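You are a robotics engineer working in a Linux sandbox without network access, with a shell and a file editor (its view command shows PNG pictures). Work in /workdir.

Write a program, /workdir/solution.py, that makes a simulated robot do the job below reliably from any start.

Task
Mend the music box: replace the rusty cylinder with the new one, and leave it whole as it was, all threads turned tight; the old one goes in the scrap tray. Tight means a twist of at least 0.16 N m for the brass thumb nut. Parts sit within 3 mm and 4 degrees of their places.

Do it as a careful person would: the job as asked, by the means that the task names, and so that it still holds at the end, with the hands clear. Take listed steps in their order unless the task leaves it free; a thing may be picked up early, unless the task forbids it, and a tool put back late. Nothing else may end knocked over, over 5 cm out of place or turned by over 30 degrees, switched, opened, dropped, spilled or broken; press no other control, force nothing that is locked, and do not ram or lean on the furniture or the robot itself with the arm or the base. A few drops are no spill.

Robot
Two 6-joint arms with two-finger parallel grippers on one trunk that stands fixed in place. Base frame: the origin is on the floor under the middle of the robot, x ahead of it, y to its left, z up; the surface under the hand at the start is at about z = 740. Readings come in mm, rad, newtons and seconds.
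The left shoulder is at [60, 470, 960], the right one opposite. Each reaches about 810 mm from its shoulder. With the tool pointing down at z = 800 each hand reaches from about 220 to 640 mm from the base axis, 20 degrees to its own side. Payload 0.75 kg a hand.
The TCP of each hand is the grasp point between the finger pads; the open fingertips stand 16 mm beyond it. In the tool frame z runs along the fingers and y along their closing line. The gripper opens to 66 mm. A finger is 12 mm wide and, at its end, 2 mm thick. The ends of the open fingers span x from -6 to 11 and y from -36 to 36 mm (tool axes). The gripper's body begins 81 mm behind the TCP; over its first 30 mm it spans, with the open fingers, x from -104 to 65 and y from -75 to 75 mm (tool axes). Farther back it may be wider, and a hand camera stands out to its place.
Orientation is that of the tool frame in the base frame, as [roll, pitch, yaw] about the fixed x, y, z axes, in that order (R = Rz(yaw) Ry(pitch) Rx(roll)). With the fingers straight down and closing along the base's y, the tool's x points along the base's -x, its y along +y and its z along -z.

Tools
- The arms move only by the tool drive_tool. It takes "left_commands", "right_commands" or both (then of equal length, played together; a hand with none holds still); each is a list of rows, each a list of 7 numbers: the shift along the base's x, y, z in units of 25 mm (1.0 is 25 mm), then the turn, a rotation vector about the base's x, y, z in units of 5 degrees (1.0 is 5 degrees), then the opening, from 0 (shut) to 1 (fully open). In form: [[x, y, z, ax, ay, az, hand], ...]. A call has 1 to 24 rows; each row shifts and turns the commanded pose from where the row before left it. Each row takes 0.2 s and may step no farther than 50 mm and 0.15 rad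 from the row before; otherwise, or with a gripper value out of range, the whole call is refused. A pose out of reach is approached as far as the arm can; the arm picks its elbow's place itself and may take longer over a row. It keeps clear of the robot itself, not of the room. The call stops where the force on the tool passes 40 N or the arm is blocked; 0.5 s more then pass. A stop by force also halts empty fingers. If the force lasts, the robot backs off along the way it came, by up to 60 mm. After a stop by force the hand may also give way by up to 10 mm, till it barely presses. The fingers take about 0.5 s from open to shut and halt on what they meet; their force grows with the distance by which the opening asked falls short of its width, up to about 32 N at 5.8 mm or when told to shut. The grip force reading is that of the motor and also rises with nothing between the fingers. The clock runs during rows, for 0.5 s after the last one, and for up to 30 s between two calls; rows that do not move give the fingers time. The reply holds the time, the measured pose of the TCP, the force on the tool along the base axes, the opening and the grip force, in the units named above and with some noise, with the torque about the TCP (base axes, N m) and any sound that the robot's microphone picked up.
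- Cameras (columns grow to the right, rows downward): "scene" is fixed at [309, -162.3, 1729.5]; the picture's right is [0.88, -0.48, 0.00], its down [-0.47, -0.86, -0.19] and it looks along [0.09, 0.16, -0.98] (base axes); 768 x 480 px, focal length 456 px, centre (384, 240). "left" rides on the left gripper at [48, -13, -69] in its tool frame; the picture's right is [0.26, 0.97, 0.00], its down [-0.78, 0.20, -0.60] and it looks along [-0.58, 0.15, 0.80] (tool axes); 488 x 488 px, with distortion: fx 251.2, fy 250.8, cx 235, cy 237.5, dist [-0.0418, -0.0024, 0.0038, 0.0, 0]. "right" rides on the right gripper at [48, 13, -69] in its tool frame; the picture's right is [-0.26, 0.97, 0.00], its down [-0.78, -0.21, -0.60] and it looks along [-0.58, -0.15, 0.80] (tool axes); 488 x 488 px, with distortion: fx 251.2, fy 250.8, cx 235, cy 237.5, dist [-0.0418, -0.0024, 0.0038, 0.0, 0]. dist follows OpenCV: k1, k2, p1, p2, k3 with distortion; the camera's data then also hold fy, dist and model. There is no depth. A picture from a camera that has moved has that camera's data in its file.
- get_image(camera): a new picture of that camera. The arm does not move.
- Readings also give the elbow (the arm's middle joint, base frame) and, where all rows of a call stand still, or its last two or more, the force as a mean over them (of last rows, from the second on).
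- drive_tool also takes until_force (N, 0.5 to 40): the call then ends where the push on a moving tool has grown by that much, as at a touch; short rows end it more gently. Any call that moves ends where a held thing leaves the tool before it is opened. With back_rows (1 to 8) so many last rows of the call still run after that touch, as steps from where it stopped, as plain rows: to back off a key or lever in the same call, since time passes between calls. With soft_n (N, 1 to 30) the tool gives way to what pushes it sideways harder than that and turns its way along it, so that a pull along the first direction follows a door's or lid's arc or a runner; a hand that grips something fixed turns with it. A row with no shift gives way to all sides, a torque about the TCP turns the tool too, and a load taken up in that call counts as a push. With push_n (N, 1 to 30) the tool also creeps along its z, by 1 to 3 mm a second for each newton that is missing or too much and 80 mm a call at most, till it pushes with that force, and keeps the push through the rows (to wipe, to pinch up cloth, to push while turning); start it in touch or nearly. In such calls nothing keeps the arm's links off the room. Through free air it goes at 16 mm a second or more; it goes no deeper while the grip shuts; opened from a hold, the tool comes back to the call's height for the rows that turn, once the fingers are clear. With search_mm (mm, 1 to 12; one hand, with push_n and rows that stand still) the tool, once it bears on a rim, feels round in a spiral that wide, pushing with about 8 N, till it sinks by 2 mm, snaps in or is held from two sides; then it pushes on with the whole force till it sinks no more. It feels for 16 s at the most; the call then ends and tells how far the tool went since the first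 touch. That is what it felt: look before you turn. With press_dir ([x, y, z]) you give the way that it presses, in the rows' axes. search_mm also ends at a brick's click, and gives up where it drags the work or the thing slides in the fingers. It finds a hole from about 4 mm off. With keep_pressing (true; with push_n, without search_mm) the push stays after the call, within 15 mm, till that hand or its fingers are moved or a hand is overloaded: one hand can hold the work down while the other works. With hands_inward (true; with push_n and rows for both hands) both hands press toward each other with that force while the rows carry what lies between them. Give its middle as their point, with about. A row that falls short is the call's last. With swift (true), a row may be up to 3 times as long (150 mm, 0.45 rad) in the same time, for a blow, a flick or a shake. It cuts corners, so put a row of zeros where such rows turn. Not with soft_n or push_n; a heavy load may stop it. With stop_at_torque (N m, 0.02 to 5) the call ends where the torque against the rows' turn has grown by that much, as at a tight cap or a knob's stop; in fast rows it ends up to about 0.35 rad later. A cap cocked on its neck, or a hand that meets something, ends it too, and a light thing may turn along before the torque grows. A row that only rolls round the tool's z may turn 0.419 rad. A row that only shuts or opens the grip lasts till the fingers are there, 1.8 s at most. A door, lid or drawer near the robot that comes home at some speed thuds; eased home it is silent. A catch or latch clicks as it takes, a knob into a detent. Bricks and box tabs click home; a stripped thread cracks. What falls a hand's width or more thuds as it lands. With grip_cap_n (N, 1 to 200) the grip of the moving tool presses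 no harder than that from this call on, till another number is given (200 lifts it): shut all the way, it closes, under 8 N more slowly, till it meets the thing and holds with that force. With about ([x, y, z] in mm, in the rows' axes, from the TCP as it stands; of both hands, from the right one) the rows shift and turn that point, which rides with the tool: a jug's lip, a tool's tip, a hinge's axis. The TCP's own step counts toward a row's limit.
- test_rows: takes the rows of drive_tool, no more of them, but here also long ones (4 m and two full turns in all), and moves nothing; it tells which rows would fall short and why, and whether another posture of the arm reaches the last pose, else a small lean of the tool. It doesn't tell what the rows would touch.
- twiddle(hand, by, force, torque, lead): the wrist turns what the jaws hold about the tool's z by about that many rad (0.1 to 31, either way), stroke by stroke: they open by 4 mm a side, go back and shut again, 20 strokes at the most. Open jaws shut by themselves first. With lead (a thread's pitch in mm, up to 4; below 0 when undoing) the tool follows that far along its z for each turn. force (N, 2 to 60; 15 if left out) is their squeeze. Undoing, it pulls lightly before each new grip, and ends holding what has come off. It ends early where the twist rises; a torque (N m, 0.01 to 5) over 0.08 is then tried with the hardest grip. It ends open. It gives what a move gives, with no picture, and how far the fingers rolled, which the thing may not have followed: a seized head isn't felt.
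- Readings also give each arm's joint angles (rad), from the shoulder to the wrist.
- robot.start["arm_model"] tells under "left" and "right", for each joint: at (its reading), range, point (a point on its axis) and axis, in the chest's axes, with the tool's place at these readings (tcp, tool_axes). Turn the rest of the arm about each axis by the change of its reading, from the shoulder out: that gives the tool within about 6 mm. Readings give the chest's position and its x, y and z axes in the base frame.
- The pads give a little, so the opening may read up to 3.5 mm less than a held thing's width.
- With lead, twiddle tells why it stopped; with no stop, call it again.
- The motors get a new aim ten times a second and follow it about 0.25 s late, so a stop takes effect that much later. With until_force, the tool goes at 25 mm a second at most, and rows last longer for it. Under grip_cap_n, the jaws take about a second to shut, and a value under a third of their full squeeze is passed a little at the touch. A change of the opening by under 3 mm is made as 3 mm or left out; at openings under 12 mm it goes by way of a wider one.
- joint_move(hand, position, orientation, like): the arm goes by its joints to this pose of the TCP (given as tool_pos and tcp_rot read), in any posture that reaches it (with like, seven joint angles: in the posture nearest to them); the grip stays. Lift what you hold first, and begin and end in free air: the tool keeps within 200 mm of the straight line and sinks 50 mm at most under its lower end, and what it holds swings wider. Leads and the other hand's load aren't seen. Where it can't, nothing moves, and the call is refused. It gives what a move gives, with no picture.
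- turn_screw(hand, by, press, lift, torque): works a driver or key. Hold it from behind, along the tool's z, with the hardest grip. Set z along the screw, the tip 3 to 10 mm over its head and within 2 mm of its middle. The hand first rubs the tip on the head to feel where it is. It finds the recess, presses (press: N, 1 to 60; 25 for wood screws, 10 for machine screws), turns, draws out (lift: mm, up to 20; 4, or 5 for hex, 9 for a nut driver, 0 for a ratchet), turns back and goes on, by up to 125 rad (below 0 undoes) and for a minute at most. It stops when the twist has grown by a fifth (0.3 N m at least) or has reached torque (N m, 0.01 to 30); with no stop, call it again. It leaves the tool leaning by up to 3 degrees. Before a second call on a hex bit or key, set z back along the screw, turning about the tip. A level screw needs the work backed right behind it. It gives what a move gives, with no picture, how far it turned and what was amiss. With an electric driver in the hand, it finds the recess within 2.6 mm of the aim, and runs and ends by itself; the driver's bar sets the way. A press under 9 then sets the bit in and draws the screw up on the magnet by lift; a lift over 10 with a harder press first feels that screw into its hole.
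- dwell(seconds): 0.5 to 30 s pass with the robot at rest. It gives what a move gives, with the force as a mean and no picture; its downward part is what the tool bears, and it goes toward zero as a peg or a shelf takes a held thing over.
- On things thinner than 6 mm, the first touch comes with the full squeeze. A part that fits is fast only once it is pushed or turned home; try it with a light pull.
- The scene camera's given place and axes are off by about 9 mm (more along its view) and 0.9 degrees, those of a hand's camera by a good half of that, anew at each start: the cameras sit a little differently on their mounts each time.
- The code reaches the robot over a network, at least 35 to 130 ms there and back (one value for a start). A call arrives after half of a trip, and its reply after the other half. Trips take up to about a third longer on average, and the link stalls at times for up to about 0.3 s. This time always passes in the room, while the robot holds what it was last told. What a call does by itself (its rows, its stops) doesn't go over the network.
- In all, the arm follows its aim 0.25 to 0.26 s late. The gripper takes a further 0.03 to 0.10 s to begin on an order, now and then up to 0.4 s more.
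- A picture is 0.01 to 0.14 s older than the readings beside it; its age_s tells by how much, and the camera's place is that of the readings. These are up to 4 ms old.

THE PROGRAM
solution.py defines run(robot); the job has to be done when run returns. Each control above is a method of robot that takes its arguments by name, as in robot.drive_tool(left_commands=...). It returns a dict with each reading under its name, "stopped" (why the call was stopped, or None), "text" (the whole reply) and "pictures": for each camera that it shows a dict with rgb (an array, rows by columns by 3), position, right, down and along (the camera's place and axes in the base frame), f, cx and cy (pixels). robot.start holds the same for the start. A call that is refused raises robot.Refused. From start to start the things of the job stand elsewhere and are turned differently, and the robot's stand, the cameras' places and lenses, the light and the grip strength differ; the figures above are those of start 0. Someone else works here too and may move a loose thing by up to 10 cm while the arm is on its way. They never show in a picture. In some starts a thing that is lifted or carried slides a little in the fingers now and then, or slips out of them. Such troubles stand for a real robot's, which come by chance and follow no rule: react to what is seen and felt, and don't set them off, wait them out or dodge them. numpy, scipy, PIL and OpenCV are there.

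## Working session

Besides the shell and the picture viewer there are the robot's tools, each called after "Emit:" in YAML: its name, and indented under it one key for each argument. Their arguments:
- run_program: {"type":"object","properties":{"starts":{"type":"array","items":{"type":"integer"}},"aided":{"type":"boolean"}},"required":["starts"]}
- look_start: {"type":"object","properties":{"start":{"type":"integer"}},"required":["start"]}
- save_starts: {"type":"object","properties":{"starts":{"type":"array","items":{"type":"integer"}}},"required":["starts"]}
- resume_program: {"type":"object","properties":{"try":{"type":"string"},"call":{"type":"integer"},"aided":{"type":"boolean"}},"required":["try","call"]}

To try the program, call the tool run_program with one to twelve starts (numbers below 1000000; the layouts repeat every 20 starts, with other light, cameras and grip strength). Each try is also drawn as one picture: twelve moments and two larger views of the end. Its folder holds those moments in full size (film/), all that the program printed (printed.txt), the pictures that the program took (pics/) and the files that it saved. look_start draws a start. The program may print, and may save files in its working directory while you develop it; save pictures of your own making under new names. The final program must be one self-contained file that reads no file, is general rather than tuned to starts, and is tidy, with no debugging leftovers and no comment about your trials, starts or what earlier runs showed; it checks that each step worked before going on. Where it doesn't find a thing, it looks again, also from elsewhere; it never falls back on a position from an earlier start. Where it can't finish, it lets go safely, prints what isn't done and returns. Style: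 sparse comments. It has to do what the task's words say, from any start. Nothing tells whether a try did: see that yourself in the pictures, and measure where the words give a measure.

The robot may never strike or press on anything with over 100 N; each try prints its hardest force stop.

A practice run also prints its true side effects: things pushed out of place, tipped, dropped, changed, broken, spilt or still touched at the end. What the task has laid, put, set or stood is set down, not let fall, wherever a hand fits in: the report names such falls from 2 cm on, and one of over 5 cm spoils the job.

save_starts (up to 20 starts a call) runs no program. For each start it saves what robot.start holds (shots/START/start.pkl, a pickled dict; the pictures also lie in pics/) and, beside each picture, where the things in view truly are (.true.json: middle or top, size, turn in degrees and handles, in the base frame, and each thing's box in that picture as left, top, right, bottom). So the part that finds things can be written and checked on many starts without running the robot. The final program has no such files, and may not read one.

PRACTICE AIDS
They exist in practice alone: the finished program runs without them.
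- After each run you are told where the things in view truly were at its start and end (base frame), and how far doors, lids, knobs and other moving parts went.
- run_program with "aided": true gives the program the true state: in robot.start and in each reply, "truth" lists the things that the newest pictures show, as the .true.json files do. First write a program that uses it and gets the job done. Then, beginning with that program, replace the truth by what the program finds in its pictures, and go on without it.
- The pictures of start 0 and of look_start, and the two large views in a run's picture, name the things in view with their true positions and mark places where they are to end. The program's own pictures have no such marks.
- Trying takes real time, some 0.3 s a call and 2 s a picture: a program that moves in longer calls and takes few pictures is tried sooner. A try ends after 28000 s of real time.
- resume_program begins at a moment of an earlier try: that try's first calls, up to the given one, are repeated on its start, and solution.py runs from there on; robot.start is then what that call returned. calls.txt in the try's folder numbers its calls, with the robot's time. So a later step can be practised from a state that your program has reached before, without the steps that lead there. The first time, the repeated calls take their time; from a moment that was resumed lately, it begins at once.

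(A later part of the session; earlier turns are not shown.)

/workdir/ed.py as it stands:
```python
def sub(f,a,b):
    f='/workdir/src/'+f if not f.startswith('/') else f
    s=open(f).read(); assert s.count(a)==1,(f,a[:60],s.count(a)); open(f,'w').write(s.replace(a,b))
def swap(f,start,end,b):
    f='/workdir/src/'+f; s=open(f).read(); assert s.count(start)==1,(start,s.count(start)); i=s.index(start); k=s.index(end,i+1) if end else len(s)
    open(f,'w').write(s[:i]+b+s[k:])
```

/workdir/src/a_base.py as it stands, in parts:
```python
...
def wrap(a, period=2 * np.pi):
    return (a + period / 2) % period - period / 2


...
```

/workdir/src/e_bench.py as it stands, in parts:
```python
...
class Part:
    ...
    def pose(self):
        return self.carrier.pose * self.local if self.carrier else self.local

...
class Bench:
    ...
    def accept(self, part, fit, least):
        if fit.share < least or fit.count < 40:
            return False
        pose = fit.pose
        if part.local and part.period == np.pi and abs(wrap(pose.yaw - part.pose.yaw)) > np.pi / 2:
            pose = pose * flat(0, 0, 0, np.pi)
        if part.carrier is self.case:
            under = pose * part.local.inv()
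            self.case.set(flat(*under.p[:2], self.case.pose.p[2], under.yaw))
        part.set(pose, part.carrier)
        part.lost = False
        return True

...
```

```bash
cd /workdir; cat src/b_arm.py
```

```text
CAMERA_MOUNT = {
    'left': Pose((47.5, -12.8, -70.0), nearest_rotation(
        [[0.255, -0.776, -0.577], [0.967, 0.205, 0.152], [0.0, -0.596, 0.803]])),
    'right': Pose((47.5, 12.8, -69.2), nearest_rotation(
        [[-0.256, -0.776, -0.576], [0.967, -0.205, -0.154], [0.001, -0.596, 0.803]])),
}
# Errors of an arm: joint zeros, foot, camera mount, sag, and a remainder that depends on the posture.
ERROR_SD = np.r_[0.015, 0.01, 0.01, 0.06, 0.03, 0.04, 8, 8, 4, 0.004, 0.006, 0.02,
                 5, 5, 5, 0.007, 0.007, 0.007, 0.005, 0.005, 0.5, 0.5, 0.4, 0.0015, 0.0015, 0.001]
FRICTION_BAND = np.array([3.2, 12.0, 9.0, 2.0, 3.5, 3.0]) * 1e-3
DROOP = np.array([0, -14.0, -8.0, 0, 0, 0]) * 1e-3
LEAST_STEP = np.array([1.0, 3.0, 3.0, 1.5, 1.5, 1.5]) * 1e-3
# Outlines of an open finger's end: the tip's edge, the pad's front edge, the back.
FINGER_FAR = [((0, 0, 15.25), (7.5, 0, 15.25)), ((-2.45, 0, 13), (-9.7, 0, -20)), ((8.4, 2.5, 13), (12.1, 10, -5))]
FINGER_NEAR = [((0, 0, 14.45), (7.5, 0, 14.1)), ((-1.6, 0, 13), (-4.15, 0, -20)), ((8.6, 2.5, 13), (12.35, 10, -5))]


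class Arm:
    def __init__(self, cell, name):
        self.cell, self.name = cell, name
        start = cell.reading
        model = start['arm_model'][name]
        chest = Pose(start['chest position'], nearest_rotation(np.array(start['chest axes']).T))
        self.zero = np.array(model['at'])[JOINTS]
        self.limits = np.array(model['range'])[JOINTS]
        self.points = chest(np.array(model['point'])[JOINTS])
        self.axes = unit(np.array(model['axis'])[JOINTS]) @ chest.R.T
        self.home = chest * Pose(model['tcp'], nearest_rotation(np.array(model['tool_axes']).T))
        self.errors, self.cov = np.zeros(26), np.diag(ERROR_SD ** 2)
        self.q = self.zero.copy()
        self.bias = np.zeros(6)
        self.read()
        self.q_seen, self.slack = self.q.copy(), np.zeros(6)
        self.grip = 1.0
        self.axis, self.axis_samples = -UP, 0
        self.gains = white_balance(start['pictures'][name])
        self.view = View(start['pictures'][name], self.gains)

    def get(self, what):
        return self.cell.reading[f'{self.name}_{what}']

    @property
    def opening(self):
        return float(self.get('opening'))

    @property
    def force(self):
        return self.cell.base.R @ self.get('force')

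    def read(self):
        self.read_pose = Pose(self.get('tool_pos'), Rotation.from_euler('xyz', self.get('tcp_rot')).as_matrix())
        self.q = self.solve(self.read_pose.moved(self.bias), np.array(self.get('joint angles'))[JOINTS], self.chain)

    def chain(self, q):
        """Nominal tool pose in the base frame, and its Jacobian."""
        link, axes, points = Pose(), [], []
        for axis, point, angle in zip(self.axes, self.points, q - self.zero):
            axes.append(link.R @ axis)
            points.append(link(point))
            R = rot(axis * angle)
            link = link * Pose(point - R @ point, R)
        tool, axes = link * self.home, np.array(axes)
        return tool, np.vstack([np.cross(axes, tool.p - np.array(points)).T, axes.T])

    def true_chain(self, q, errors=None):
        """True tool pose in the mat's frame, and its Jacobian."""
        x = self.errors if errors is None else errors
        lever = self.chain(q)[1][2] / 400
        tool, J = self.chain(q + x[:6] + np.r_[0, x[18:20] * lever[1:3], 0, 0, 0])
        foot = Pose(self.points[1])
        frame = self.cell.base * foot.moved(x[6:12]) * foot.inv()
        return (frame * tool).moved(x[20:]), np.vstack([frame.R @ J[:3], frame.R @ J[3:]])

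    def mount(self, errors=None):
        return CAMERA_MOUNT[self.name].moved((self.errors if errors is None else errors)[12:18])

    @property
    def pose(self):
        return self.true_chain(self.q)[0]

    @property
    def aim(self):
        """The commanded joints. Each trails its command by its droop and its slack."""
        return self.q + DROOP + self.slack

    @property
    def foot(self):
        return self.cell.base(self.points[1] + self.errors[6:9])[:2]

    def stretch(self, pose):
        """How far the wrist is from the shoulder with the tool at this pose."""
        return np.linalg.norm(pose((0, 0, -200)) - self.cell.base(self.points[1] + self.errors[6:9]))

    def bearing(self, point):
        return np.arctan2(*(point[:2] - self.foot)[::-1])

    def solve(self, pose, q, chain):
        q = q.copy()
        for _ in range(40):
            tool, J = chain(q)
            e = pose.minus(tool)
            if np.abs(e * [1, 1, 1, 200, 200, 200]).max() < 0.005:
                break
            W = np.array([1, 1, 1, 200, 200, 200])[:, None] * J
            step = np.linalg.solve(W.T @ W + 20 * np.eye(6), W.T @ (e * [1, 1, 1, 200, 200, 200]))
            q += step / max(1.0, np.abs(step).max() / 0.4)
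            q[2] = max(q[2], 0.1)
        return q

    def joints_for(self, pose):
        """Joint readings that bring the true tool to this pose, or None if out of reach."""
        if self.stretch(pose) > 600:
            return None
        turn = (-1 if self.name == 'left' else 1) * wrap(self.bearing(pose.p) - self.cell.base.yaw)
        seed = np.array([turn, 0.5, 1.5, 0.0, 1.1, turn])
        tool, J = self.true_chain(seed)
        seed[5] += wrap(pose.yaw - tool.yaw) * np.sign(J[5, 5])
        q = self.solve(pose, seed, self.true_chain)
        q[5] = wrap(q[5])
        miss = pose.minus(self.true_chain(q)[0])
        inside = np.all(q > self.limits[:, 0] + 0.06) and np.all(q < self.limits[:, 1] - 0.06)
        return q if inside and q[2] > 0.4 and np.linalg.norm(miss[:3]) < 0.5 else None

    def call(self, method, **arguments):
        self.cell.reading = getattr(self.cell.robot, method)(**arguments)
        self.read()
        return self.cell.reading

    def drive(self, rows, **options):
        rows = [[float(v) for v in row] + [float(self.grip)] for row in rows]
        reply = self.call('drive_tool', **{f'{self.name}_commands': rows}, **options)
        for row in rows:
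            self.axis = rot(np.radians(5) * np.array(row[3:6])) @ self.axis
        if reply['stopped']:
            self.slack, self.axis_samples = np.zeros(6), 0
        return reply['stopped']

    def refine_axis(self):
        """The commanded tool's axis follows from the rows played, and from the joints as a mean over free moves."""
        off = self.chain(self.aim)[0].R[:, 2] - self.axis
        self.axis_samples = min(self.axis_samples + 1, 7) if np.linalg.norm(off) < 0.035 else 1
        self.axis = unit(self.axis + off / self.axis_samples)

    def stay(self, rows, **options):
        """Plays rows that leave the wrist's command where it is. The joints may yet creep toward it."""
        aim = self.aim
        stopped = self.drive(rows, **options)
        if not stopped:
            self.slack = aim - self.q - DROOP
        return stopped

    def rest(self, rows=2, **options):
        return self.stay(np.zeros((rows, 6)), **options)

    def follow(self, path, loaded=False, **options):
        """Plays commanded poses (base frame); tells why it stopped, if it did."""
        before, aim = self.q.copy(), self.chain(self.aim)[0]
        path = split_steps(aim, path)
        for i in range(0, len(path), 24):
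            part, last = path[i:i + 24], self.q.copy()
            rows = [b.minus(a) / np.r_[[25.0] * 3, [np.radians(5)] * 3] for a, b in zip([aim] + part, part)]
            stopped = self.drive(rows, **options)
            if stopped:
                return stopped
            aim = part[-1]
        lag = self.solve(aim, self.q, self.chain) - self.q - DROOP
        moved = self.q - (last if len(path) % 24 > 3 else before)
        self.slack = lag if loaded else np.where(np.abs(moved) > 2 * LEAST_STEP, FRICTION_BAND * np.sign(moved),
                                                 np.clip(lag, -FRICTION_BAND, FRICTION_BAND))
        if not loaded and len(path) > 2:
            self.refine_axis()
        return None

    def nudge(self, d):
        """Shifts and turns the command by d, on top of whatever it leads the tool by."""
        aim, step = self.aim, self.solve(self.pose.moved(d), self.q, self.true_chain) - self.q
        n = int(np.linalg.norm(d[:3]) / 6) + 1
        return self.follow([self.chain(aim + step * (i + 1) / n)[0] for i in range(n)], loaded=True)

    def relax(self):
        """Takes the command back to where the tool is, so that it presses on nothing."""
        self.follow([self.chain(self.q + DROOP)[0]], loaded=True)

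    def steer(self, goal, step=25.0, turn=0.13, **options):
        """Goes straight to these joint readings, leading each joint by its friction."""
        change = goal - self.q
        lead = DROOP + FRICTION_BAND * np.sign(change) * (np.abs(change) > LEAST_STEP / 2)
        a, b = self.chain(self.q)[0], self.chain(goal)[0]
        sweep = np.linalg.norm(b.minus(a)[3:]) if abs(change[5]) < 2 else np.abs(change[[0, 4, 5]]).sum()
        n = int(np.ceil(max(np.linalg.norm(b.p - a.p) / step, sweep / turn, 1)))
        pace = np.r_[0.4, np.ones(n - 1), 0.5, 0.15] if n > 2 else np.ones(n)
        path = []
        for t in np.cumsum(pace) / pace.sum():
            between = self.q + t * change
            q = self.solve(Pose(a.p + t * (b.p - a.p), self.chain(between)[0].R), between, self.chain)
            path.append(self.chain(q + lead)[0])
        return self.follow(path, **options)

    def move(self, pose, **options):
        goal = self.joints_for(pose)
        if goal is None:
            raise Failed(f'the {self.name} hand cannot reach {np.round(pose.p)}')
        return self.steer(goal, **options)

    def roll(self, angle, step=0.4, **options):
        """Turns the tool about its own axis, counterclockwise as seen from behind it."""
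        n = int(np.ceil(abs(angle) / step))
        row = np.r_[0, 0, 0, -self.axis * angle / n / np.radians(5)]
        for i in range(0, n, 24):
            stopped = self.stay([row] * min(n - i, 24), **options)
            if stopped:
                return stopped
            self.slack[5] = FRICTION_BAND[5] * np.sign(angle)
        return None

    def set_grip(self, width, **options):
        self.grip = float(np.clip(width / FULL_OPEN, 0, 1))
        self.rest(1, **options)

    def absorb(self, H, residual, noise):
        gain = self.cov @ H.T @ np.linalg.inv(H @ self.cov @ H.T + noise)
        self.errors += gain @ residual
        self.cov -= gain @ H @ self.cov
        self.cov = (self.cov + self.cov.T) / 2

    def camera(self, q, errors=None):
        return self.true_chain(q, errors)[0] * self.mount(errors)

    def camera_slopes(self, q):
        pose = self.camera(q)
        return np.array([self.camera(q, self.errors + 1e-3 * s).minus(pose) for s in np.diag(ERROR_SD)]).T / (
            1e-3 * ERROR_SD)

    def snap(self):
        view = View(self.cell.robot.get_image(camera=self.name)['pictures'][self.name], self.gains)
        tool = view.given * CAMERA_MOUNT[self.name].inv()
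        view.q = self.solve(tool, self.q, self.chain)
        view.tool, view.opening = tool * CAMERA_MOUNT[self.name] * self.mount().inv(), self.opening
        view.mask_fingers()
        self.bias += 0.3 * (tool.minus(self.read_pose) - self.bias)
        self.q = view.q.copy()
        return view

    def forget(self, q):
        """Lets the part of the errors that depends on the posture fade, as the arm has moved."""
        keep = np.exp(-np.linalg.norm(q - self.q_seen) / 0.6 - 0.03)
        fade = np.r_[np.ones(20), np.full(6, keep)]
        self.errors *= fade
        self.cov = self.cov * np.outer(fade, fade) + np.diag((1 - fade ** 2) * ERROR_SD ** 2)
        self.cov[[6, 7, 11], [6, 7, 11]] += np.array([0.05, 0.05, 1e-4]) ** 2
        self.q_seen = q

    def learn(self, view, measured, info):
        noise = np.linalg.inv(info + 1e-9 * np.eye(6)) + np.diag([0.1, 0.1, 0.1, 4e-4, 4e-4, 4e-4]) ** 2
        errors, cov = self.errors.copy(), self.cov.copy()
        for _ in range(2):
            H = self.camera_slopes(view.q)
            residual = measured.minus(self.camera(view.q)) + H @ (self.errors - errors)
            self.errors, self.cov = errors.copy(), cov.copy()
            self.absorb(H, residual, noise)

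    def look(self, view=None):
        """Takes a picture, finds the camera's true pose on the mat's grid, and learns from it."""
        view = view or self.snap()
        self.forget(view.q)
        guess, H = self.camera(view.q), self.camera_slopes(view.q)
        spread = H @ self.cov @ H.T + np.diag([1.5, 1.5, 1.5, 0.005, 0.005, 0.005]) ** 2
        rays, normals = grid_points(view)
        fit = (guess, None, 0, 0.0)
        if len(rays) > 100:
            fit = fit_grid(rays, normals, guess, guess, np.linalg.inv(spread), view.f[0])
            if fit[3] < 0.8 and len(rays) > 500:
                coarse = search_grid(rays, normals, guess)
                other = fit_grid(rays, normals, coarse, guess, np.linalg.inv(spread) / 25, view.f[0])
                fit = max(fit, other, key=lambda item: item[2])
        measured, info, count, share = fit
        if count > 100 and share > 0.7:
            jump = measured.minus(guess)
            if jump @ np.linalg.solve(H @ self.cov @ H.T + np.linalg.inv(info + 1e-9 * np.eye(6)), jump) > 40:
                self.cov[20:, 20:] += np.diag(jump ** 2)
            self.learn(view, measured, info)
        view.tool = self.true_chain(view.q)[0]
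        view.pose = view.tool * self.mount()
        self.view = view
        return view

    def calibrate_mount(self, view, image, least):
        """Finds where the camera sits on the hand from the outlines of the open fingers."""
        grey = np.log(image.mean(2) + 25)
        points, owners = [], []
        for side in (1, -1):
            lines = FINGER_NEAR if (side < 0) == (self.name == 'left') else FINGER_FAR
            for (a, b), n in zip(lines, (8, 24, 20)):
                points.append((np.linspace(a, b, n) + [0, self.opening / 2, 0]) * [1, side, 1])
                owners.append([3, side * (self.opening / 2 + 2), 4])

        def outline(shift):
            view.pose = self.mount().moved(shift)
            uv = [view.project(p) for p in points]
            normals = [unit((a[-1] - a[0])[::-1] * [-1, 1]) for a in uv]
            normals = [n * np.sign(n @ (a.mean(0) - view.project(o))) for n, a, o in zip(normals, uv, owners)]
            return np.vstack(uv), np.vstack([np.tile(n, (len(a), 1)) for n, a in zip(normals, uv)])

        world_pose = view.pose
        normals, shift = outline(np.zeros(3))[1][::3], np.zeros(3)
        for size, blur in ((2.0, 5), (0.5, 2)):
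            shifts = shift + size * np.array(list(itertools.product(range(-11, 12), repeat=3)))
            uv = view.project(np.vstack(points)[::3] - shifts[:, None])
            contrast = view.sample(uv + blur * normals, grey) - view.sample(uv - blur * normals, grey)
            shift = shifts[np.clip(contrast, -0.3, 0.3).mean(1).argmax()]
        shift, prior = np.r_[shift, 0, 0, 0], np.diag([0, 0, 0, 1, 1, 1] / ERROR_SD[12:18] ** 2) + 0.01 * np.eye(6)
        for reach in (5, 4, 3, 2, 2):
            uv, normals = outline(shift)
            J = np.stack([((outline(shift + d * 1e-3)[0] - uv) * normals).sum(1) * 1e3 for d in np.eye(6)], -1)
            steps = np.arange(-reach, reach + 0.01, 0.25)
            profile = view.sample(uv[:, None] + steps[:, None] * normals[:, None], image).mean(2)
            slope = cv2.GaussianBlur(np.gradient(profile, axis=1), (9, 1), 2)
            e = steps[slope.argmax(1)]
            w = (slope.max(1) > 1) / (1 + (e / (0.3 * reach)) ** 2) ** 2
            info = J.T @ (J * w[:, None])
            shift = shift + np.linalg.solve(info + prior, J.T @ (w * e) - prior @ shift)
        view.pose = world_pose
        good = (np.abs(e) < 0.8) & (slope.max(1) > 1)
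        if good.mean() < least or min(good[:52].mean(), good[52:].mean()) < 0.4:
            return False
        noise = np.linalg.inv(info / 4 + 1e-3 * prior) + np.diag([0.3, 0.25, 0.4, 0, 0, 0]) ** 2
        self.absorb(np.eye(26)[12:18], shift, noise)
        return True


def split_steps(start, path):
    out = []
    for pose in path:
        d = pose.minus(start)
        n = int(np.ceil(max(np.linalg.norm(d[:3]) / 48, np.linalg.norm(d[3:]) / 0.145, 1)))
        out += [start.moved(d * (i + 1) / n) for i in range(n)]
        start = pose
    return out


class Cell:
    """The robot with its two arms, located on the mat. The mat's grid is the world frame."""

    def __init__(self, robot):
        self.robot, self.reading = robot, robot.start
        self.base = Pose((-400, -40, 0))
        self.arms = self.left, self.right = Arm(self, 'left'), Arm(self, 'right')

    def locate(self):
        """Looks at the board with each hand to place the robot on it, and calibrates the hand cameras."""
        views = []
        for arm, side in ((self.left, 1), (self.right, -1)):
            brightest, placed = arm.view.smooth, []
            for n, (x, y, z) in enumerate(((280, 340, 1030), (300, 230, 1040), (260, 400, 1060), (330, 170, 1000),
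                                           (330, 300, 980))):
                arm.move(self.base * hand_down((x, side * y + 40, z), 0, -0.2))
                arm.rest()
                view = arm.snap()
                brightest = np.maximum(brightest, view.smooth)
                placed += [view] if self.place(arm, view) else []
                if n and placed and arm.calibrate_mount(view, brightest, 0.9 - 0.1 * n):
                    break
            else:
                raise Failed(f'the {arm.name} hand does not find the craft board')
            if arm is self.left:
                self.base = self.base.moved(np.r_[(placed[0].pose.p - arm.camera(placed[0].q).p)[:2], 0])
            for view in placed:
                arm.forget(view.q)
                arm.learn(view, view.pose, view.info)
                view.tool = view.pose * arm.mount().inv()
                view.mask_fingers()
            views += placed
        return views

    def place(self, arm, view):
        """Finds a camera's pose from the board's grid and border alone."""
        rays, normals = grid_points(view)
        if len(rays) < 500:
            return False
        guess = arm.camera(view.q)
        view.pose, view.info, _, share = fit_grid(
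            rays, normals, search_grid(rays, normals, guess), guess, np.eye(6) * 1e-3, view.f[0])
        shift, border = mat_offset(view)
        view.pose = view.pose.moved(shift)
        return share > 0.8 and border > 50 and (arm is self.left or np.abs(view.pose.p - guess.p).max() < 70)

    def follow_board(self, arm, view, moved):
        """Finds how much of a hand's move the board has shared. Gives the robot's shift in the board's frame."""
        guess = arm.camera(view.q)
        rays, normals = grid_points(view)
        loose = np.diag(1 / np.array([8, 8, 1.5, 0.005, 0.005, 0.03]) ** 2)
        trail = -moved * np.linspace(0, 1, int(np.linalg.norm(moved) / 4) + 2)[:, None]
        fits = [fit_grid(rays, normals, guess.moved(d), guess.moved(d), loose, view.f[0]) for d in trail[::2]]
        jumps = [fit[0].minus(guess) for fit in fits if fit[2] > 200 and fit[3] > 0.8]
        jump = min(jumps, key=lambda d: np.linalg.norm(d[:3] - trail, axis=1).min() + np.linalg.norm(d) / 10,
                   default=np.zeros(6))
        if np.linalg.norm(jump[:2]) < 1.5 and abs(jump[5]) < 0.006:
            return Pose()
        shift = guess.moved(jump * (1, 1, 0, 0, 0, 1)) * guess.inv()
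        self.base = shift * self.base
        return shift
```

```bash
cd /workdir; ls runs/069_start450/pics | tail -8; ls runs/076_start510/pics | tail -8; cat sol_full.py; grep -h "twists\|height" runs/069_start450/log.txt | tail -30; grep -c . runs/076_start510/calls.txt
```

```text
981_left.json
981_left.png
989_left.json
989_left.png
996_left.json
996_left.png
998_left.json
998_left.png
943_left.json
943_left.png
977_left.json
977_left.png
979_left.json
979_left.png
992_left.json
992_left.png
import sys; sys.path.insert(0,'/workdir')
from dev import *
def run(robot):
    tofile(); play(Job(Counter(robot)))
height 4.378334442706603
height 5.0341765521668975
height 5.800047810260509
height 6.612925048448233
height 0.29417490787329825
height 1.4367482322889913
height 2.173691537410008
height 3.248068774882043
height 4.090850270377132
height 5.176943546084814
height 5.8473676508913
height 6.763953131377491
height 5.867221780220859
height 5.133226551470159
height 4.0996912697049765
height 3.4745615132379015
height 2.47272505166886
height 1.92250172186354
height 1.16123619651691
height 0.8433148474299657
twists [0.247] idle 0.020 grip 33.6
height 6.054043646791797
height 6.111235950908139
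height 4.8806637310894985
height 3.7506837181759636
height 2.673262179789276
height 1.6279368388786253
height 0.8716926098821745
height 0.5651234825240294
twists [0.257] idle 0.023 grip 32.9
986
```

```bash
cd /workdir; cat mont.py; ls runs/076_start511/pics/*.png | wc -l; ls runs/076_start511/pics/*.png | sed 's/.*\///;s/_.*\.png//' | sort -n | tr '\n' ' '; echo; awk '$4=="get_image"{printf "%s:%s ",$1,$2}' runs/076_start511/calls.txt
```

```text
import sys
from PIL import Image, ImageDraw
def mont(files,out,cols=3,scale=1.0):
    ims=[Image.open(f).convert('RGB') for f in files]
    ims=[i.resize((int(i.width*scale),int(i.height*scale)),Image.LANCZOS) for i in ims]
    w=max(i.width for i in ims);h=max(i.height for i in ims)
    rows=(len(ims)+cols-1)//cols
    W=Image.new('RGB',(w*cols,h*rows))
    for k,i in enumerate(ims):
        ImageDraw.Draw(i).text((3,3),files[k].split('/')[-1],fill=(255,255,0))
        W.paste(i,((k%cols)*w,(k//cols)*h))
    W.save(out)
if __name__=='__main__':
    mont(sys.argv[4:],sys.argv[1],int(sys.argv[2]),float(sys.argv[3]))
168
000 000 000 003 007 011 014 017 019 022 026 029 031 034 038 042 044 047 051 054 056 066 074 089 092 094 109 114 118 121 123 125 127 130 132 134 136 138 140 142 148 150 153 165 176 188 199 211 223 235 251 266 277 282 284 293 306 318 330 341 355 370 385 405 419 422 424 434 440 453 455 457 468 474 486 492 494 503 509 511 524 526 528 539 546 560 563 565 576 583 585 608 610 612 621 630 632 635 638 640 642 661 668 684 689 691 694 696 698 713 720 722 740 742 744 753 759 761 778 790 804 818 832 847 860 870 901 903 913 919 921 942 955 969 985 1000 1015 1030 1041 1069 1071 1083 1089 1091 1093 1095 1097 1099 1101 1103 1105 1107 1109 1111 1113 1115 1125 1130 1132 1134 1136 1139 1141 1143 1152 1159 1161 1177 
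3:4.0 6:7.3 9:11.6 12:14.9 14:17.3 16:19.4 18:22.8 21:29.7 23:33.9 25:36.1 27:39.7 30:47.3 33:52.8 35:55.2 37:58.5 40:65.6 42:70.0 44:71.9 53:79.6 59:98.7 72:111.2 74:115.6 76:117.4 89:129.4 94:133.1 97:135.2 100:137.2 102:138.5 104:139.7 106:141.2 108:142.4 110:143.7 112:144.9 114:146.2 116:147.4 118:148.6 120:149.7 125:154.8 127:158.3 129:160.2 140:170.4 150:185.3 160:200.5 170:215.4 181:231.2 192:246.8 203:262.5 217:280.4 231:299.6 242:310.5 246:323.2 248:325.0 257:333.5 269:349.9 280:365.5 291:381.7 301:397.0 314:414.5 329:433.6 343:452.4 362:477.0 375:489.3 378:497.6 380:499.4 390:508.1 395:519.7 408:532.5 410:535.0 412:536.8 422:545.4 428:555.6 440:566.8 445:581.0 447:582.8 456:590.7 461:604.5 463:606.6 476:619.1 478:621.6 480:623.4 491:633.0 497:642.8 511:656.1 514:663.6 516:665.5 526:674.2 533:686.9 535:689.0 557:708.0 559:710.5 561:712.3 570:720.2 579:734.3 581:740.2 583:746.5 586:758.8 588:770.1 590:771.9 608:786.7 615:806.4 631:821.8 635:830.6 637:835.2 640:845.5 642:854.5 644:856.3 659:868.3 665:883.8 667:884.9 685:900.5 687:903.3 689:905.3 698:913.0 703:920.5 705:921.8 722:941.2 734:959.0 747:976.4 761:995.9 775:1014.8 789:1034.4 802:1059.1 812:1072.1 842:1100.7 844:1102.5 854:1111.4 860:1120.8 862:1122.0 882:1144.0 895:1161.3 909:1181.8 924:1202.0 939:1222.9 954:1243.9 968:1269.0 979:1281.7 1007:1312.2 1009:1314.1 1021:1325.0 1026:1328.6 1028:1329.8 1030:1331.1 1032:1332.3 1034:1333.6 1036:1334.8 1038:1336.1 1040:1337.3 1042:1338.5 1044:1339.8 1046:1341.0 1048:1342.2 1050:1343.5 1052:1344.5 1062:1352.1 1067:1356.8 1069:1361.2 1071:1367.2 1073:1370.9 1076:1378.9 1078:1383.3 1080:1385.3 1089:1393.2 1095:1406.5 1097:1410.1 1113:1423.6 
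```

```bash
cd /workdir/runs/076_start511/pics; python3 ../../../mont.py /workdir/v/o1.png 6 0.5 $(for n in 422 424 434 440 453 455 457 468 474 486 492 494 503 509 511 524 526 528 684 689 691 694 696 698 713 720 722 740 742 744; do ls ${n}_*.png; done)
```

```text
(no output)
```

View /workdir/v/o1.png

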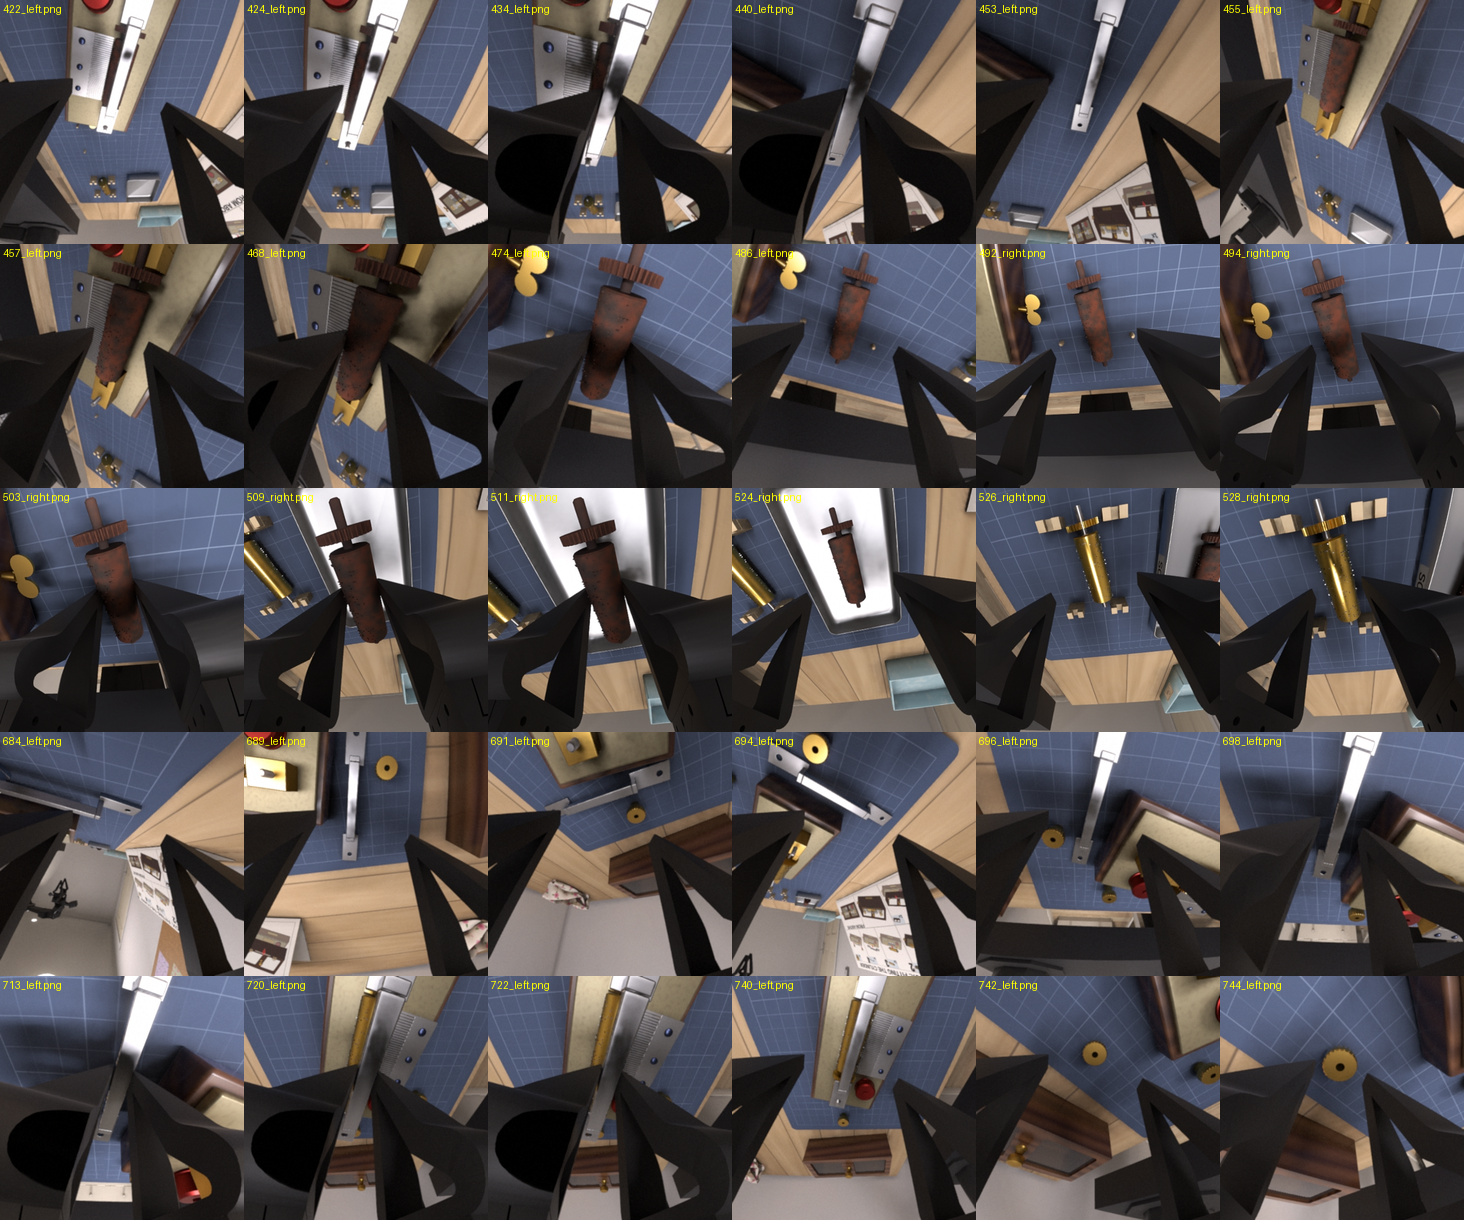

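```bash
cd /workdir/runs/076_start511/pics; python3 ../../../mont.py /workdir/v/o1.png 6 0.5 $(for n in 608 610 612 621 630 632 635 638 640 642 661 668; do ls ${n}_*.png; done)
```

```text
(no output)
```

View /workdir/v/o1.png

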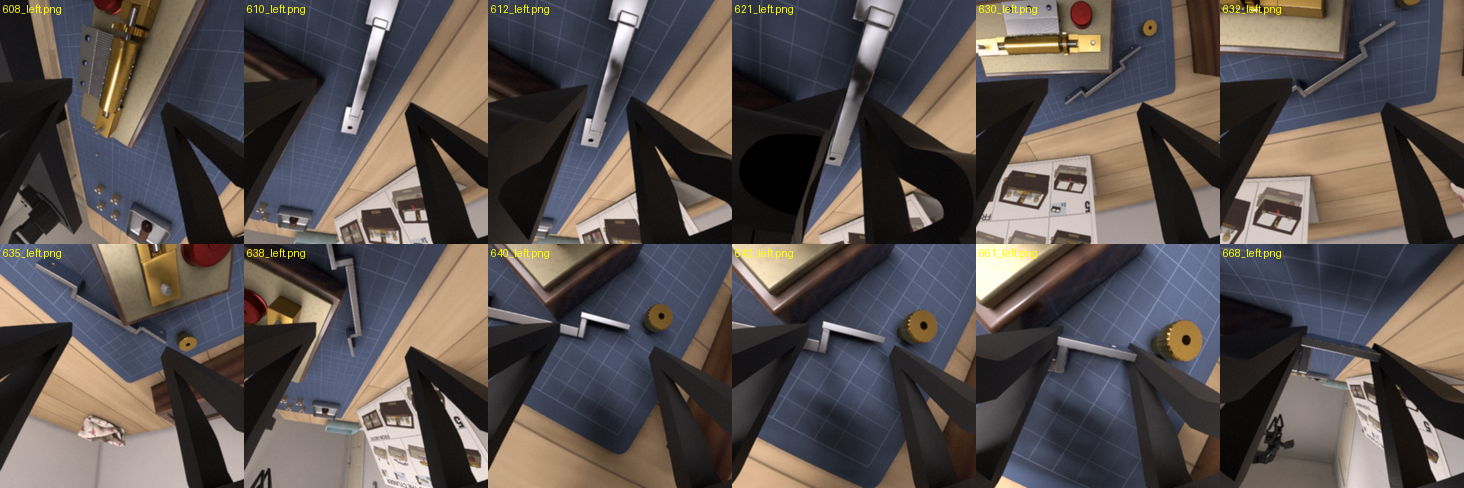

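```bash
cd /workdir/runs/076_start509/pics; ls *.png | sort -n | sed 's/_.*//' | tr '\n' ' '; echo; cd ../../076_start505/pics;  ls *.png | sort -n | sed 's/_.*//' | tr '\n' ' '; cd /workdir; cat runs/076_start509/printed.txt; sed -n 1,200p src/c_sight.py | head -5
```

```text
000 000 000 003 007 011 014 017 019 022 026 029 031 034 038 042 044 047 051 054 056 069 078 093 097 099 121 124 127 129 131 134 136 138 140 142 144 146 149 151 153 155 157 159 161 164 166 169 174 178 180 192 205 218 230 243 256 272 286 301 315 319 321 333 344 354 367 379 391 405 420 438 451 455 457 467 472 485 489 491 500 507 520 522 524 528 532 534 546 550 553 566 568 570 579 586 601 604 606 614 622 624 646 649 651 661 667 669 691 695 697 707 712 714 733 746 757 771 785 797 810 820 846 848 850 853 856 858 867 875 886 889 891 894 897 899 911 917 919 937 949 962 976 988 1001 1014 1024 1072 1074 1089 1091 1094 1096 1098 1100 1102 1104 1106 1108 1110 1112 1114 1116 1118 1120 1122 1124 1126 1128 1130 1132 1134 1139 1143 1145 1159 1166 1168 1189 
000 000 000 003 007 011 014 017 019 022 026 029 031 034 038 042 044 047 051 054 056 066 075 077 080 084 087 089 100 110 124 128 130 142 156 167 178 191 203 217 231 250 252 254 260 262 264 268 270 272 278 281 283 287 289 308 310 330 332 358 360 378 386 403 406 408 410 416 418 428 432 446 450 452 455 461 463 473 480 493 495 497 500 502 504 516 520 531 534 536 549 565 579 590 608 621 643 657 679 693 696 698 707 712 726 730 732 742 748 768 770 773 776 779 781 791 795 797 812 815 817 826 832 845 850 852 861 866 868 889 892 894 903 909 911 936 938 940 949 954 956 974 987 999 1013 1026 1039 1051 1066 1090 1092 1101 1107 1109 1135 1149 1171 1186 1204 1218 1235 1251 1289 1291 1300 1307 1309 1326 Starting the step over: the left hand does not get round the thumb nut
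The music box is mended and the rusty cylinder is in the scrap tray.
class Shape:
    """A part in its own axes: convex solids that hide things, and the edges it is known by."""

    def __init__(self):
        self.solids, self.points, self.tangents, self.flanks = [], [], [], []
```

```bash
cd /workdir/runs/076_start509/pics; python3 ../../../mont.py /workdir/v/o1.png 6 0.5 $(for n in 846 848 850 853 856 858 867 875 886 889 891 894 897 899 911 917 919 937; do ls ${n}_*.png; done); cd ../../076_start505/pics; python3 ../../../mont.py /workdir/v/o2.png 6 0.5 $(for n in 250 252 254 260 262 264 268 270 272 278 281 283 287 289 308 310 330 332 358 360 378 386 403 406 408 410 416 418 428 432; do ls ${n}_*.png; done)
```

```text
(no output)
```

View /workdir/v/o1.png

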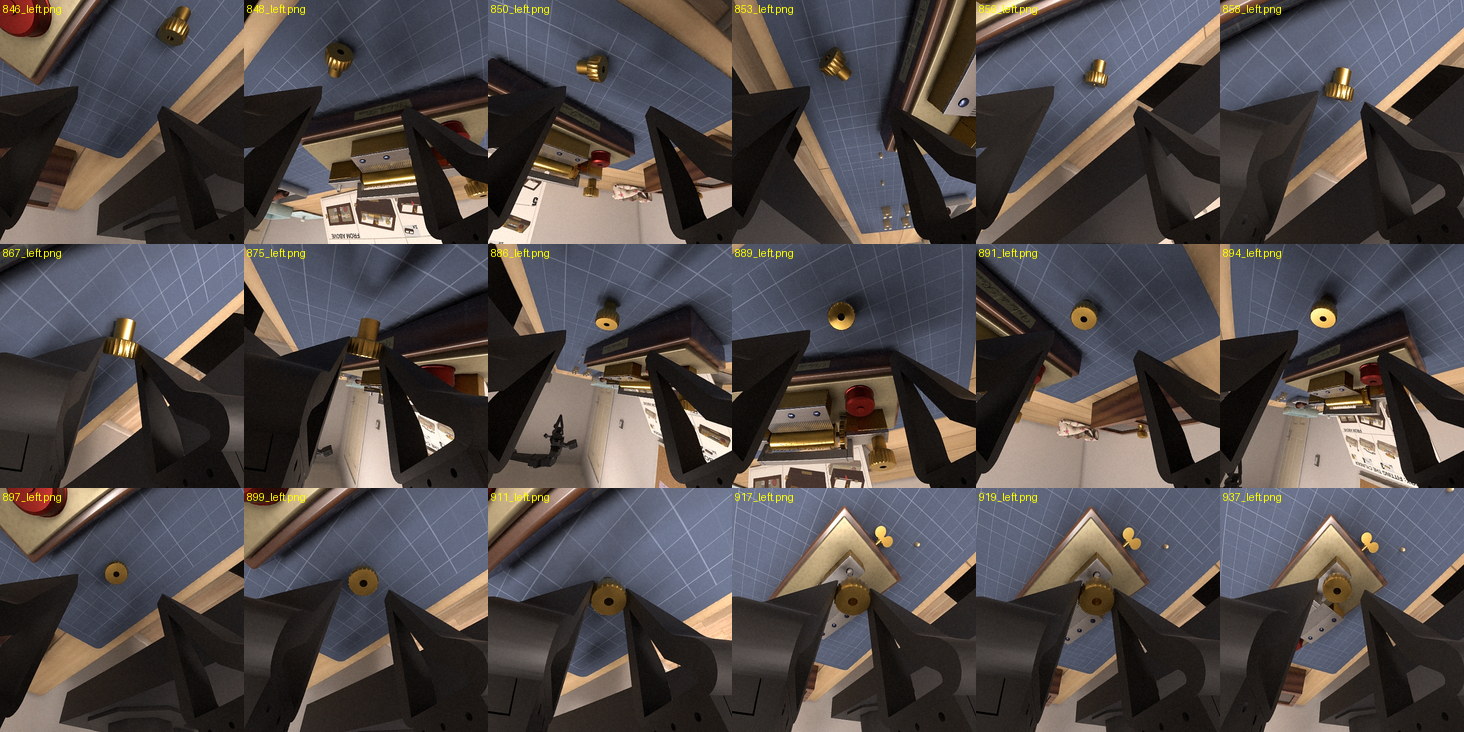

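View /workdir/v/o2.png

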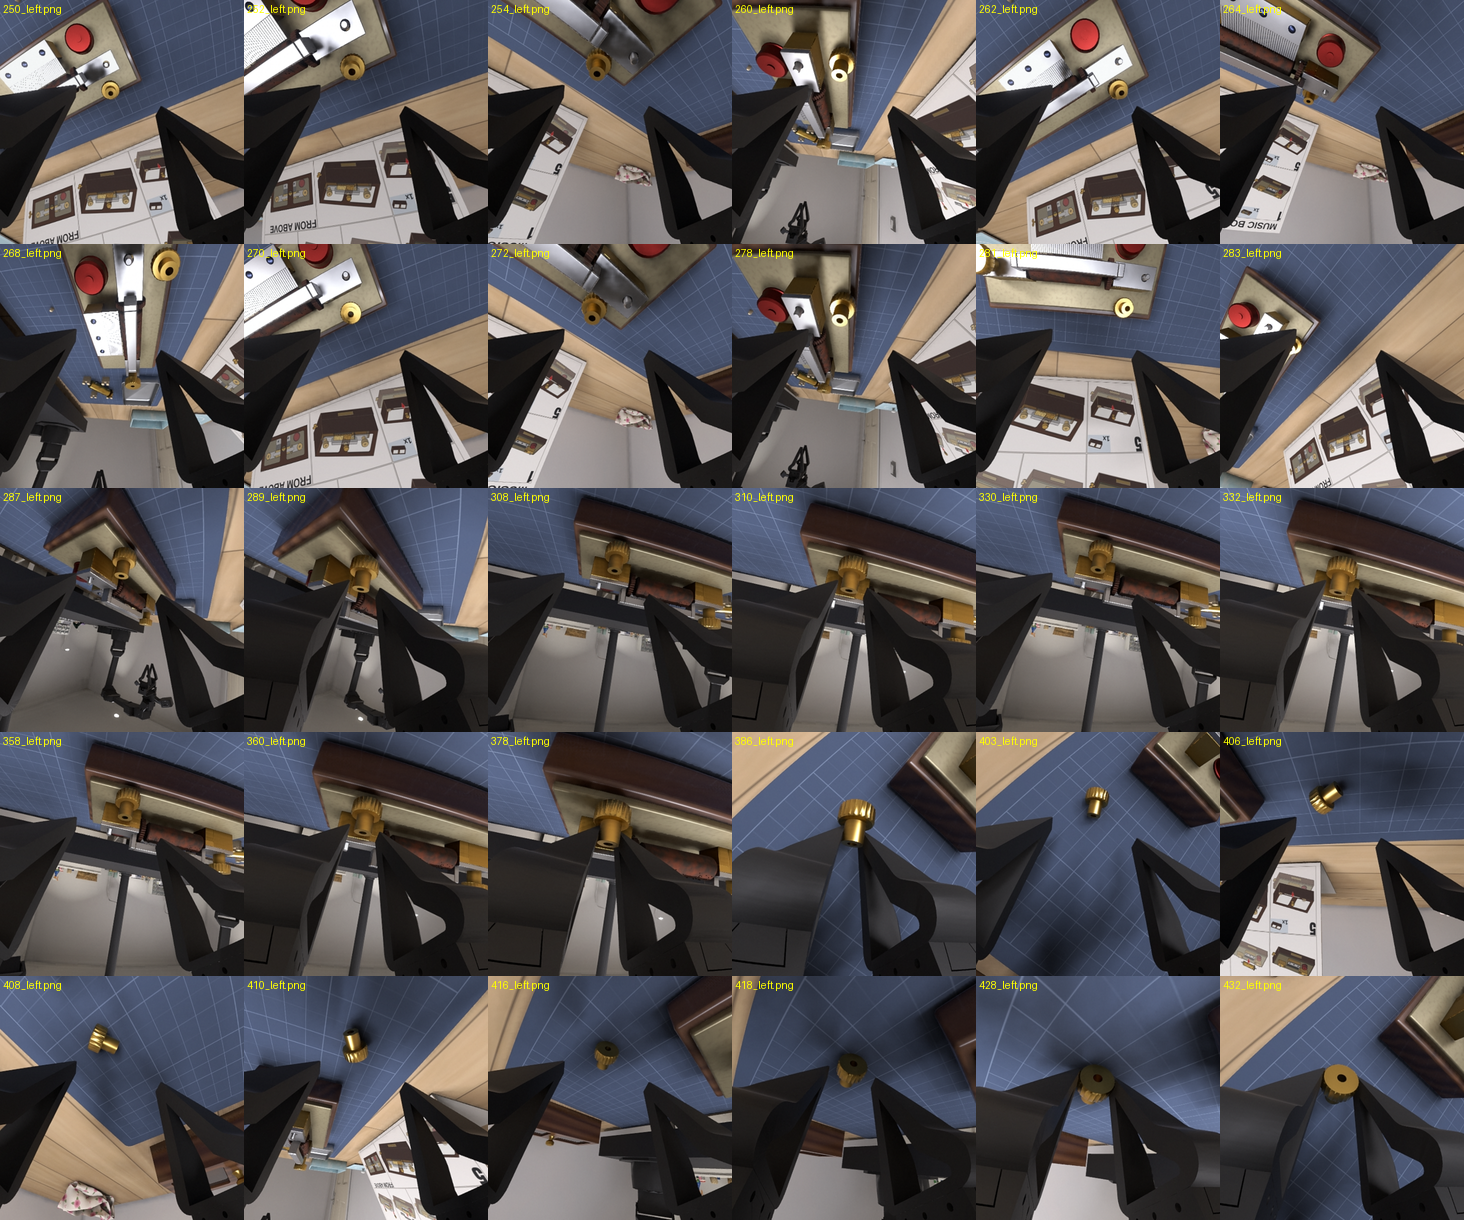

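```bash
cd /workdir; cp -r src src_bak076; python3 - <<'E'
from ed import *
sub('e_bench.py',"if part.local and part.period == np.pi and abs(wrap(pose.yaw - part.pose.yaw)) > np.pi / 2:","if part.local and part.period == np.pi and pose.R[:, 0] @ part.pose.R[:, 0] < 0:")
E
diff -r src src_bak076; cat sol_res.py; cat res.txt; cat droptest.py; grep checkpoint runs/070_start456/log.txt runs/069_start450/log.txt | grep "on1\|on0"; grep twists runs/070_start456/log.txt; grep -h twists runs/06[69]*/log.txt runs/070*/log.txt | awk '{print $2}' | sort | tr '\n' ' '
```

```text
diff -r src/e_bench.py src_bak076/e_bench.py
161c161
<         if part.local and part.period == np.pi and pose.R[:, 0] @ part.pose.R[:, 0] < 0:
---
>         if part.local and part.period == np.pi and abs(wrap(pose.yaw - part.pose.yaw)) > np.pi / 2:
import sys; sys.path.insert(0,'/workdir')
from dev import *
def run(robot):
    tofile()
    L=[l.split() for l in open('/workdir/res.txt') if l.strip()]
    def dt(l): return abs(pickle.load(open(glob.glob(f'/workdir/runs/{l[0]}*/ck_{l[1]}.pkl')[0],'rb'))[2].cell.reading['t']-robot.start['t'])
    r,n,after,until=min(L,key=dt); say('resume',r,n)
    j=unck(f'{r}*/ck_{n}.pkl',robot)
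    play(j,after,until)
070_start459 mishap2 nut1 bridge2
from dev import *
def drop(j,part,grips,where,speed=None):
    """where: part pose at release"""
    arm=j.arm
    def go():
        if not j.held(arm): j.fetch(arm,part,grips())
        j.travel(arm,where()*part.local.inv())
    try: go()
    except Failed as e: say('  real mishap',e); j.attempt(go)
    arm.set_grip(66); part.set(part.pose); part.lost=True; arm.grip=0.9
    n=j.cell.robot.n; say('--- drop',part.name,part.pose.p,'call',n); ck('drop%d'%n,j)
    first=[]
    def step():
        if not first: first.append(1); say('  found',part.pose(part.middle),'tilt %.0f'%np.degrees(part.pose.tilt),'after',j.cell.robot.n-n)
        try: j.fetch(arm,part,grips())
        except Exception as e: print(traceback.format_exc()); say('  mishap',repr(e)); raise
    j.attempt(step)
    say('  held again after',j.cell.robot.n-n,'in hand',deg((arm.pose.inv()*part.pose).minus(Pose()))[:3])
runs/070_start456/log.txt:== checkpoint on0 call 787 t 999.1
runs/070_start456/log.txt:== checkpoint on1 call 948 t 1208.0
runs/069_start450/log.txt:== checkpoint on0 call 729 t 951.8
runs/069_start450/log.txt:== checkpoint on1 call 914 t 1178.5
twists [0.235] idle 0.030 grip 33.1
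twists [0.223] idle 0.033 grip 32.4
[0.025] [0.210] [0.222] [0.223] [0.223] [0.223] [0.225] [0.227] [0.227] [0.228] [0.230] [0.230] [0.232] [0.232] [0.232] [0.232] [0.233] [0.233] [0.233] [0.233] [0.235] [0.235] [0.235] [0.235] [0.237] [0.237] [0.238] [0.238] [0.240] [0.240] [0.240] [0.240] [0.242] [0.242] [0.242] [0.243] [0.243] [0.245] [0.247] [0.247] [0.247] [0.247] [0.247] [0.248] [0.248] [0.248] [0.248] [0.250] [0.250] [0.250] [0.250] [0.252] [0.253] [0.253] [0.253] [0.255] [0.255] [0.255] [0.257] [0.258] [0.258] [0.258] [0.262] [0.267] [0.268] [0.278] [0.280] [0.300] 
```

Emit:
save_starts:
  starts: [509,510]

```text
shots/509: start.pkl, pics/000_scene.true.json, pics/000_right.true.json, pics/000_left.true.json
shots/510: start.pkl, pics/000_scene.true.json, pics/000_right.true.json, pics/000_left.true.json
```

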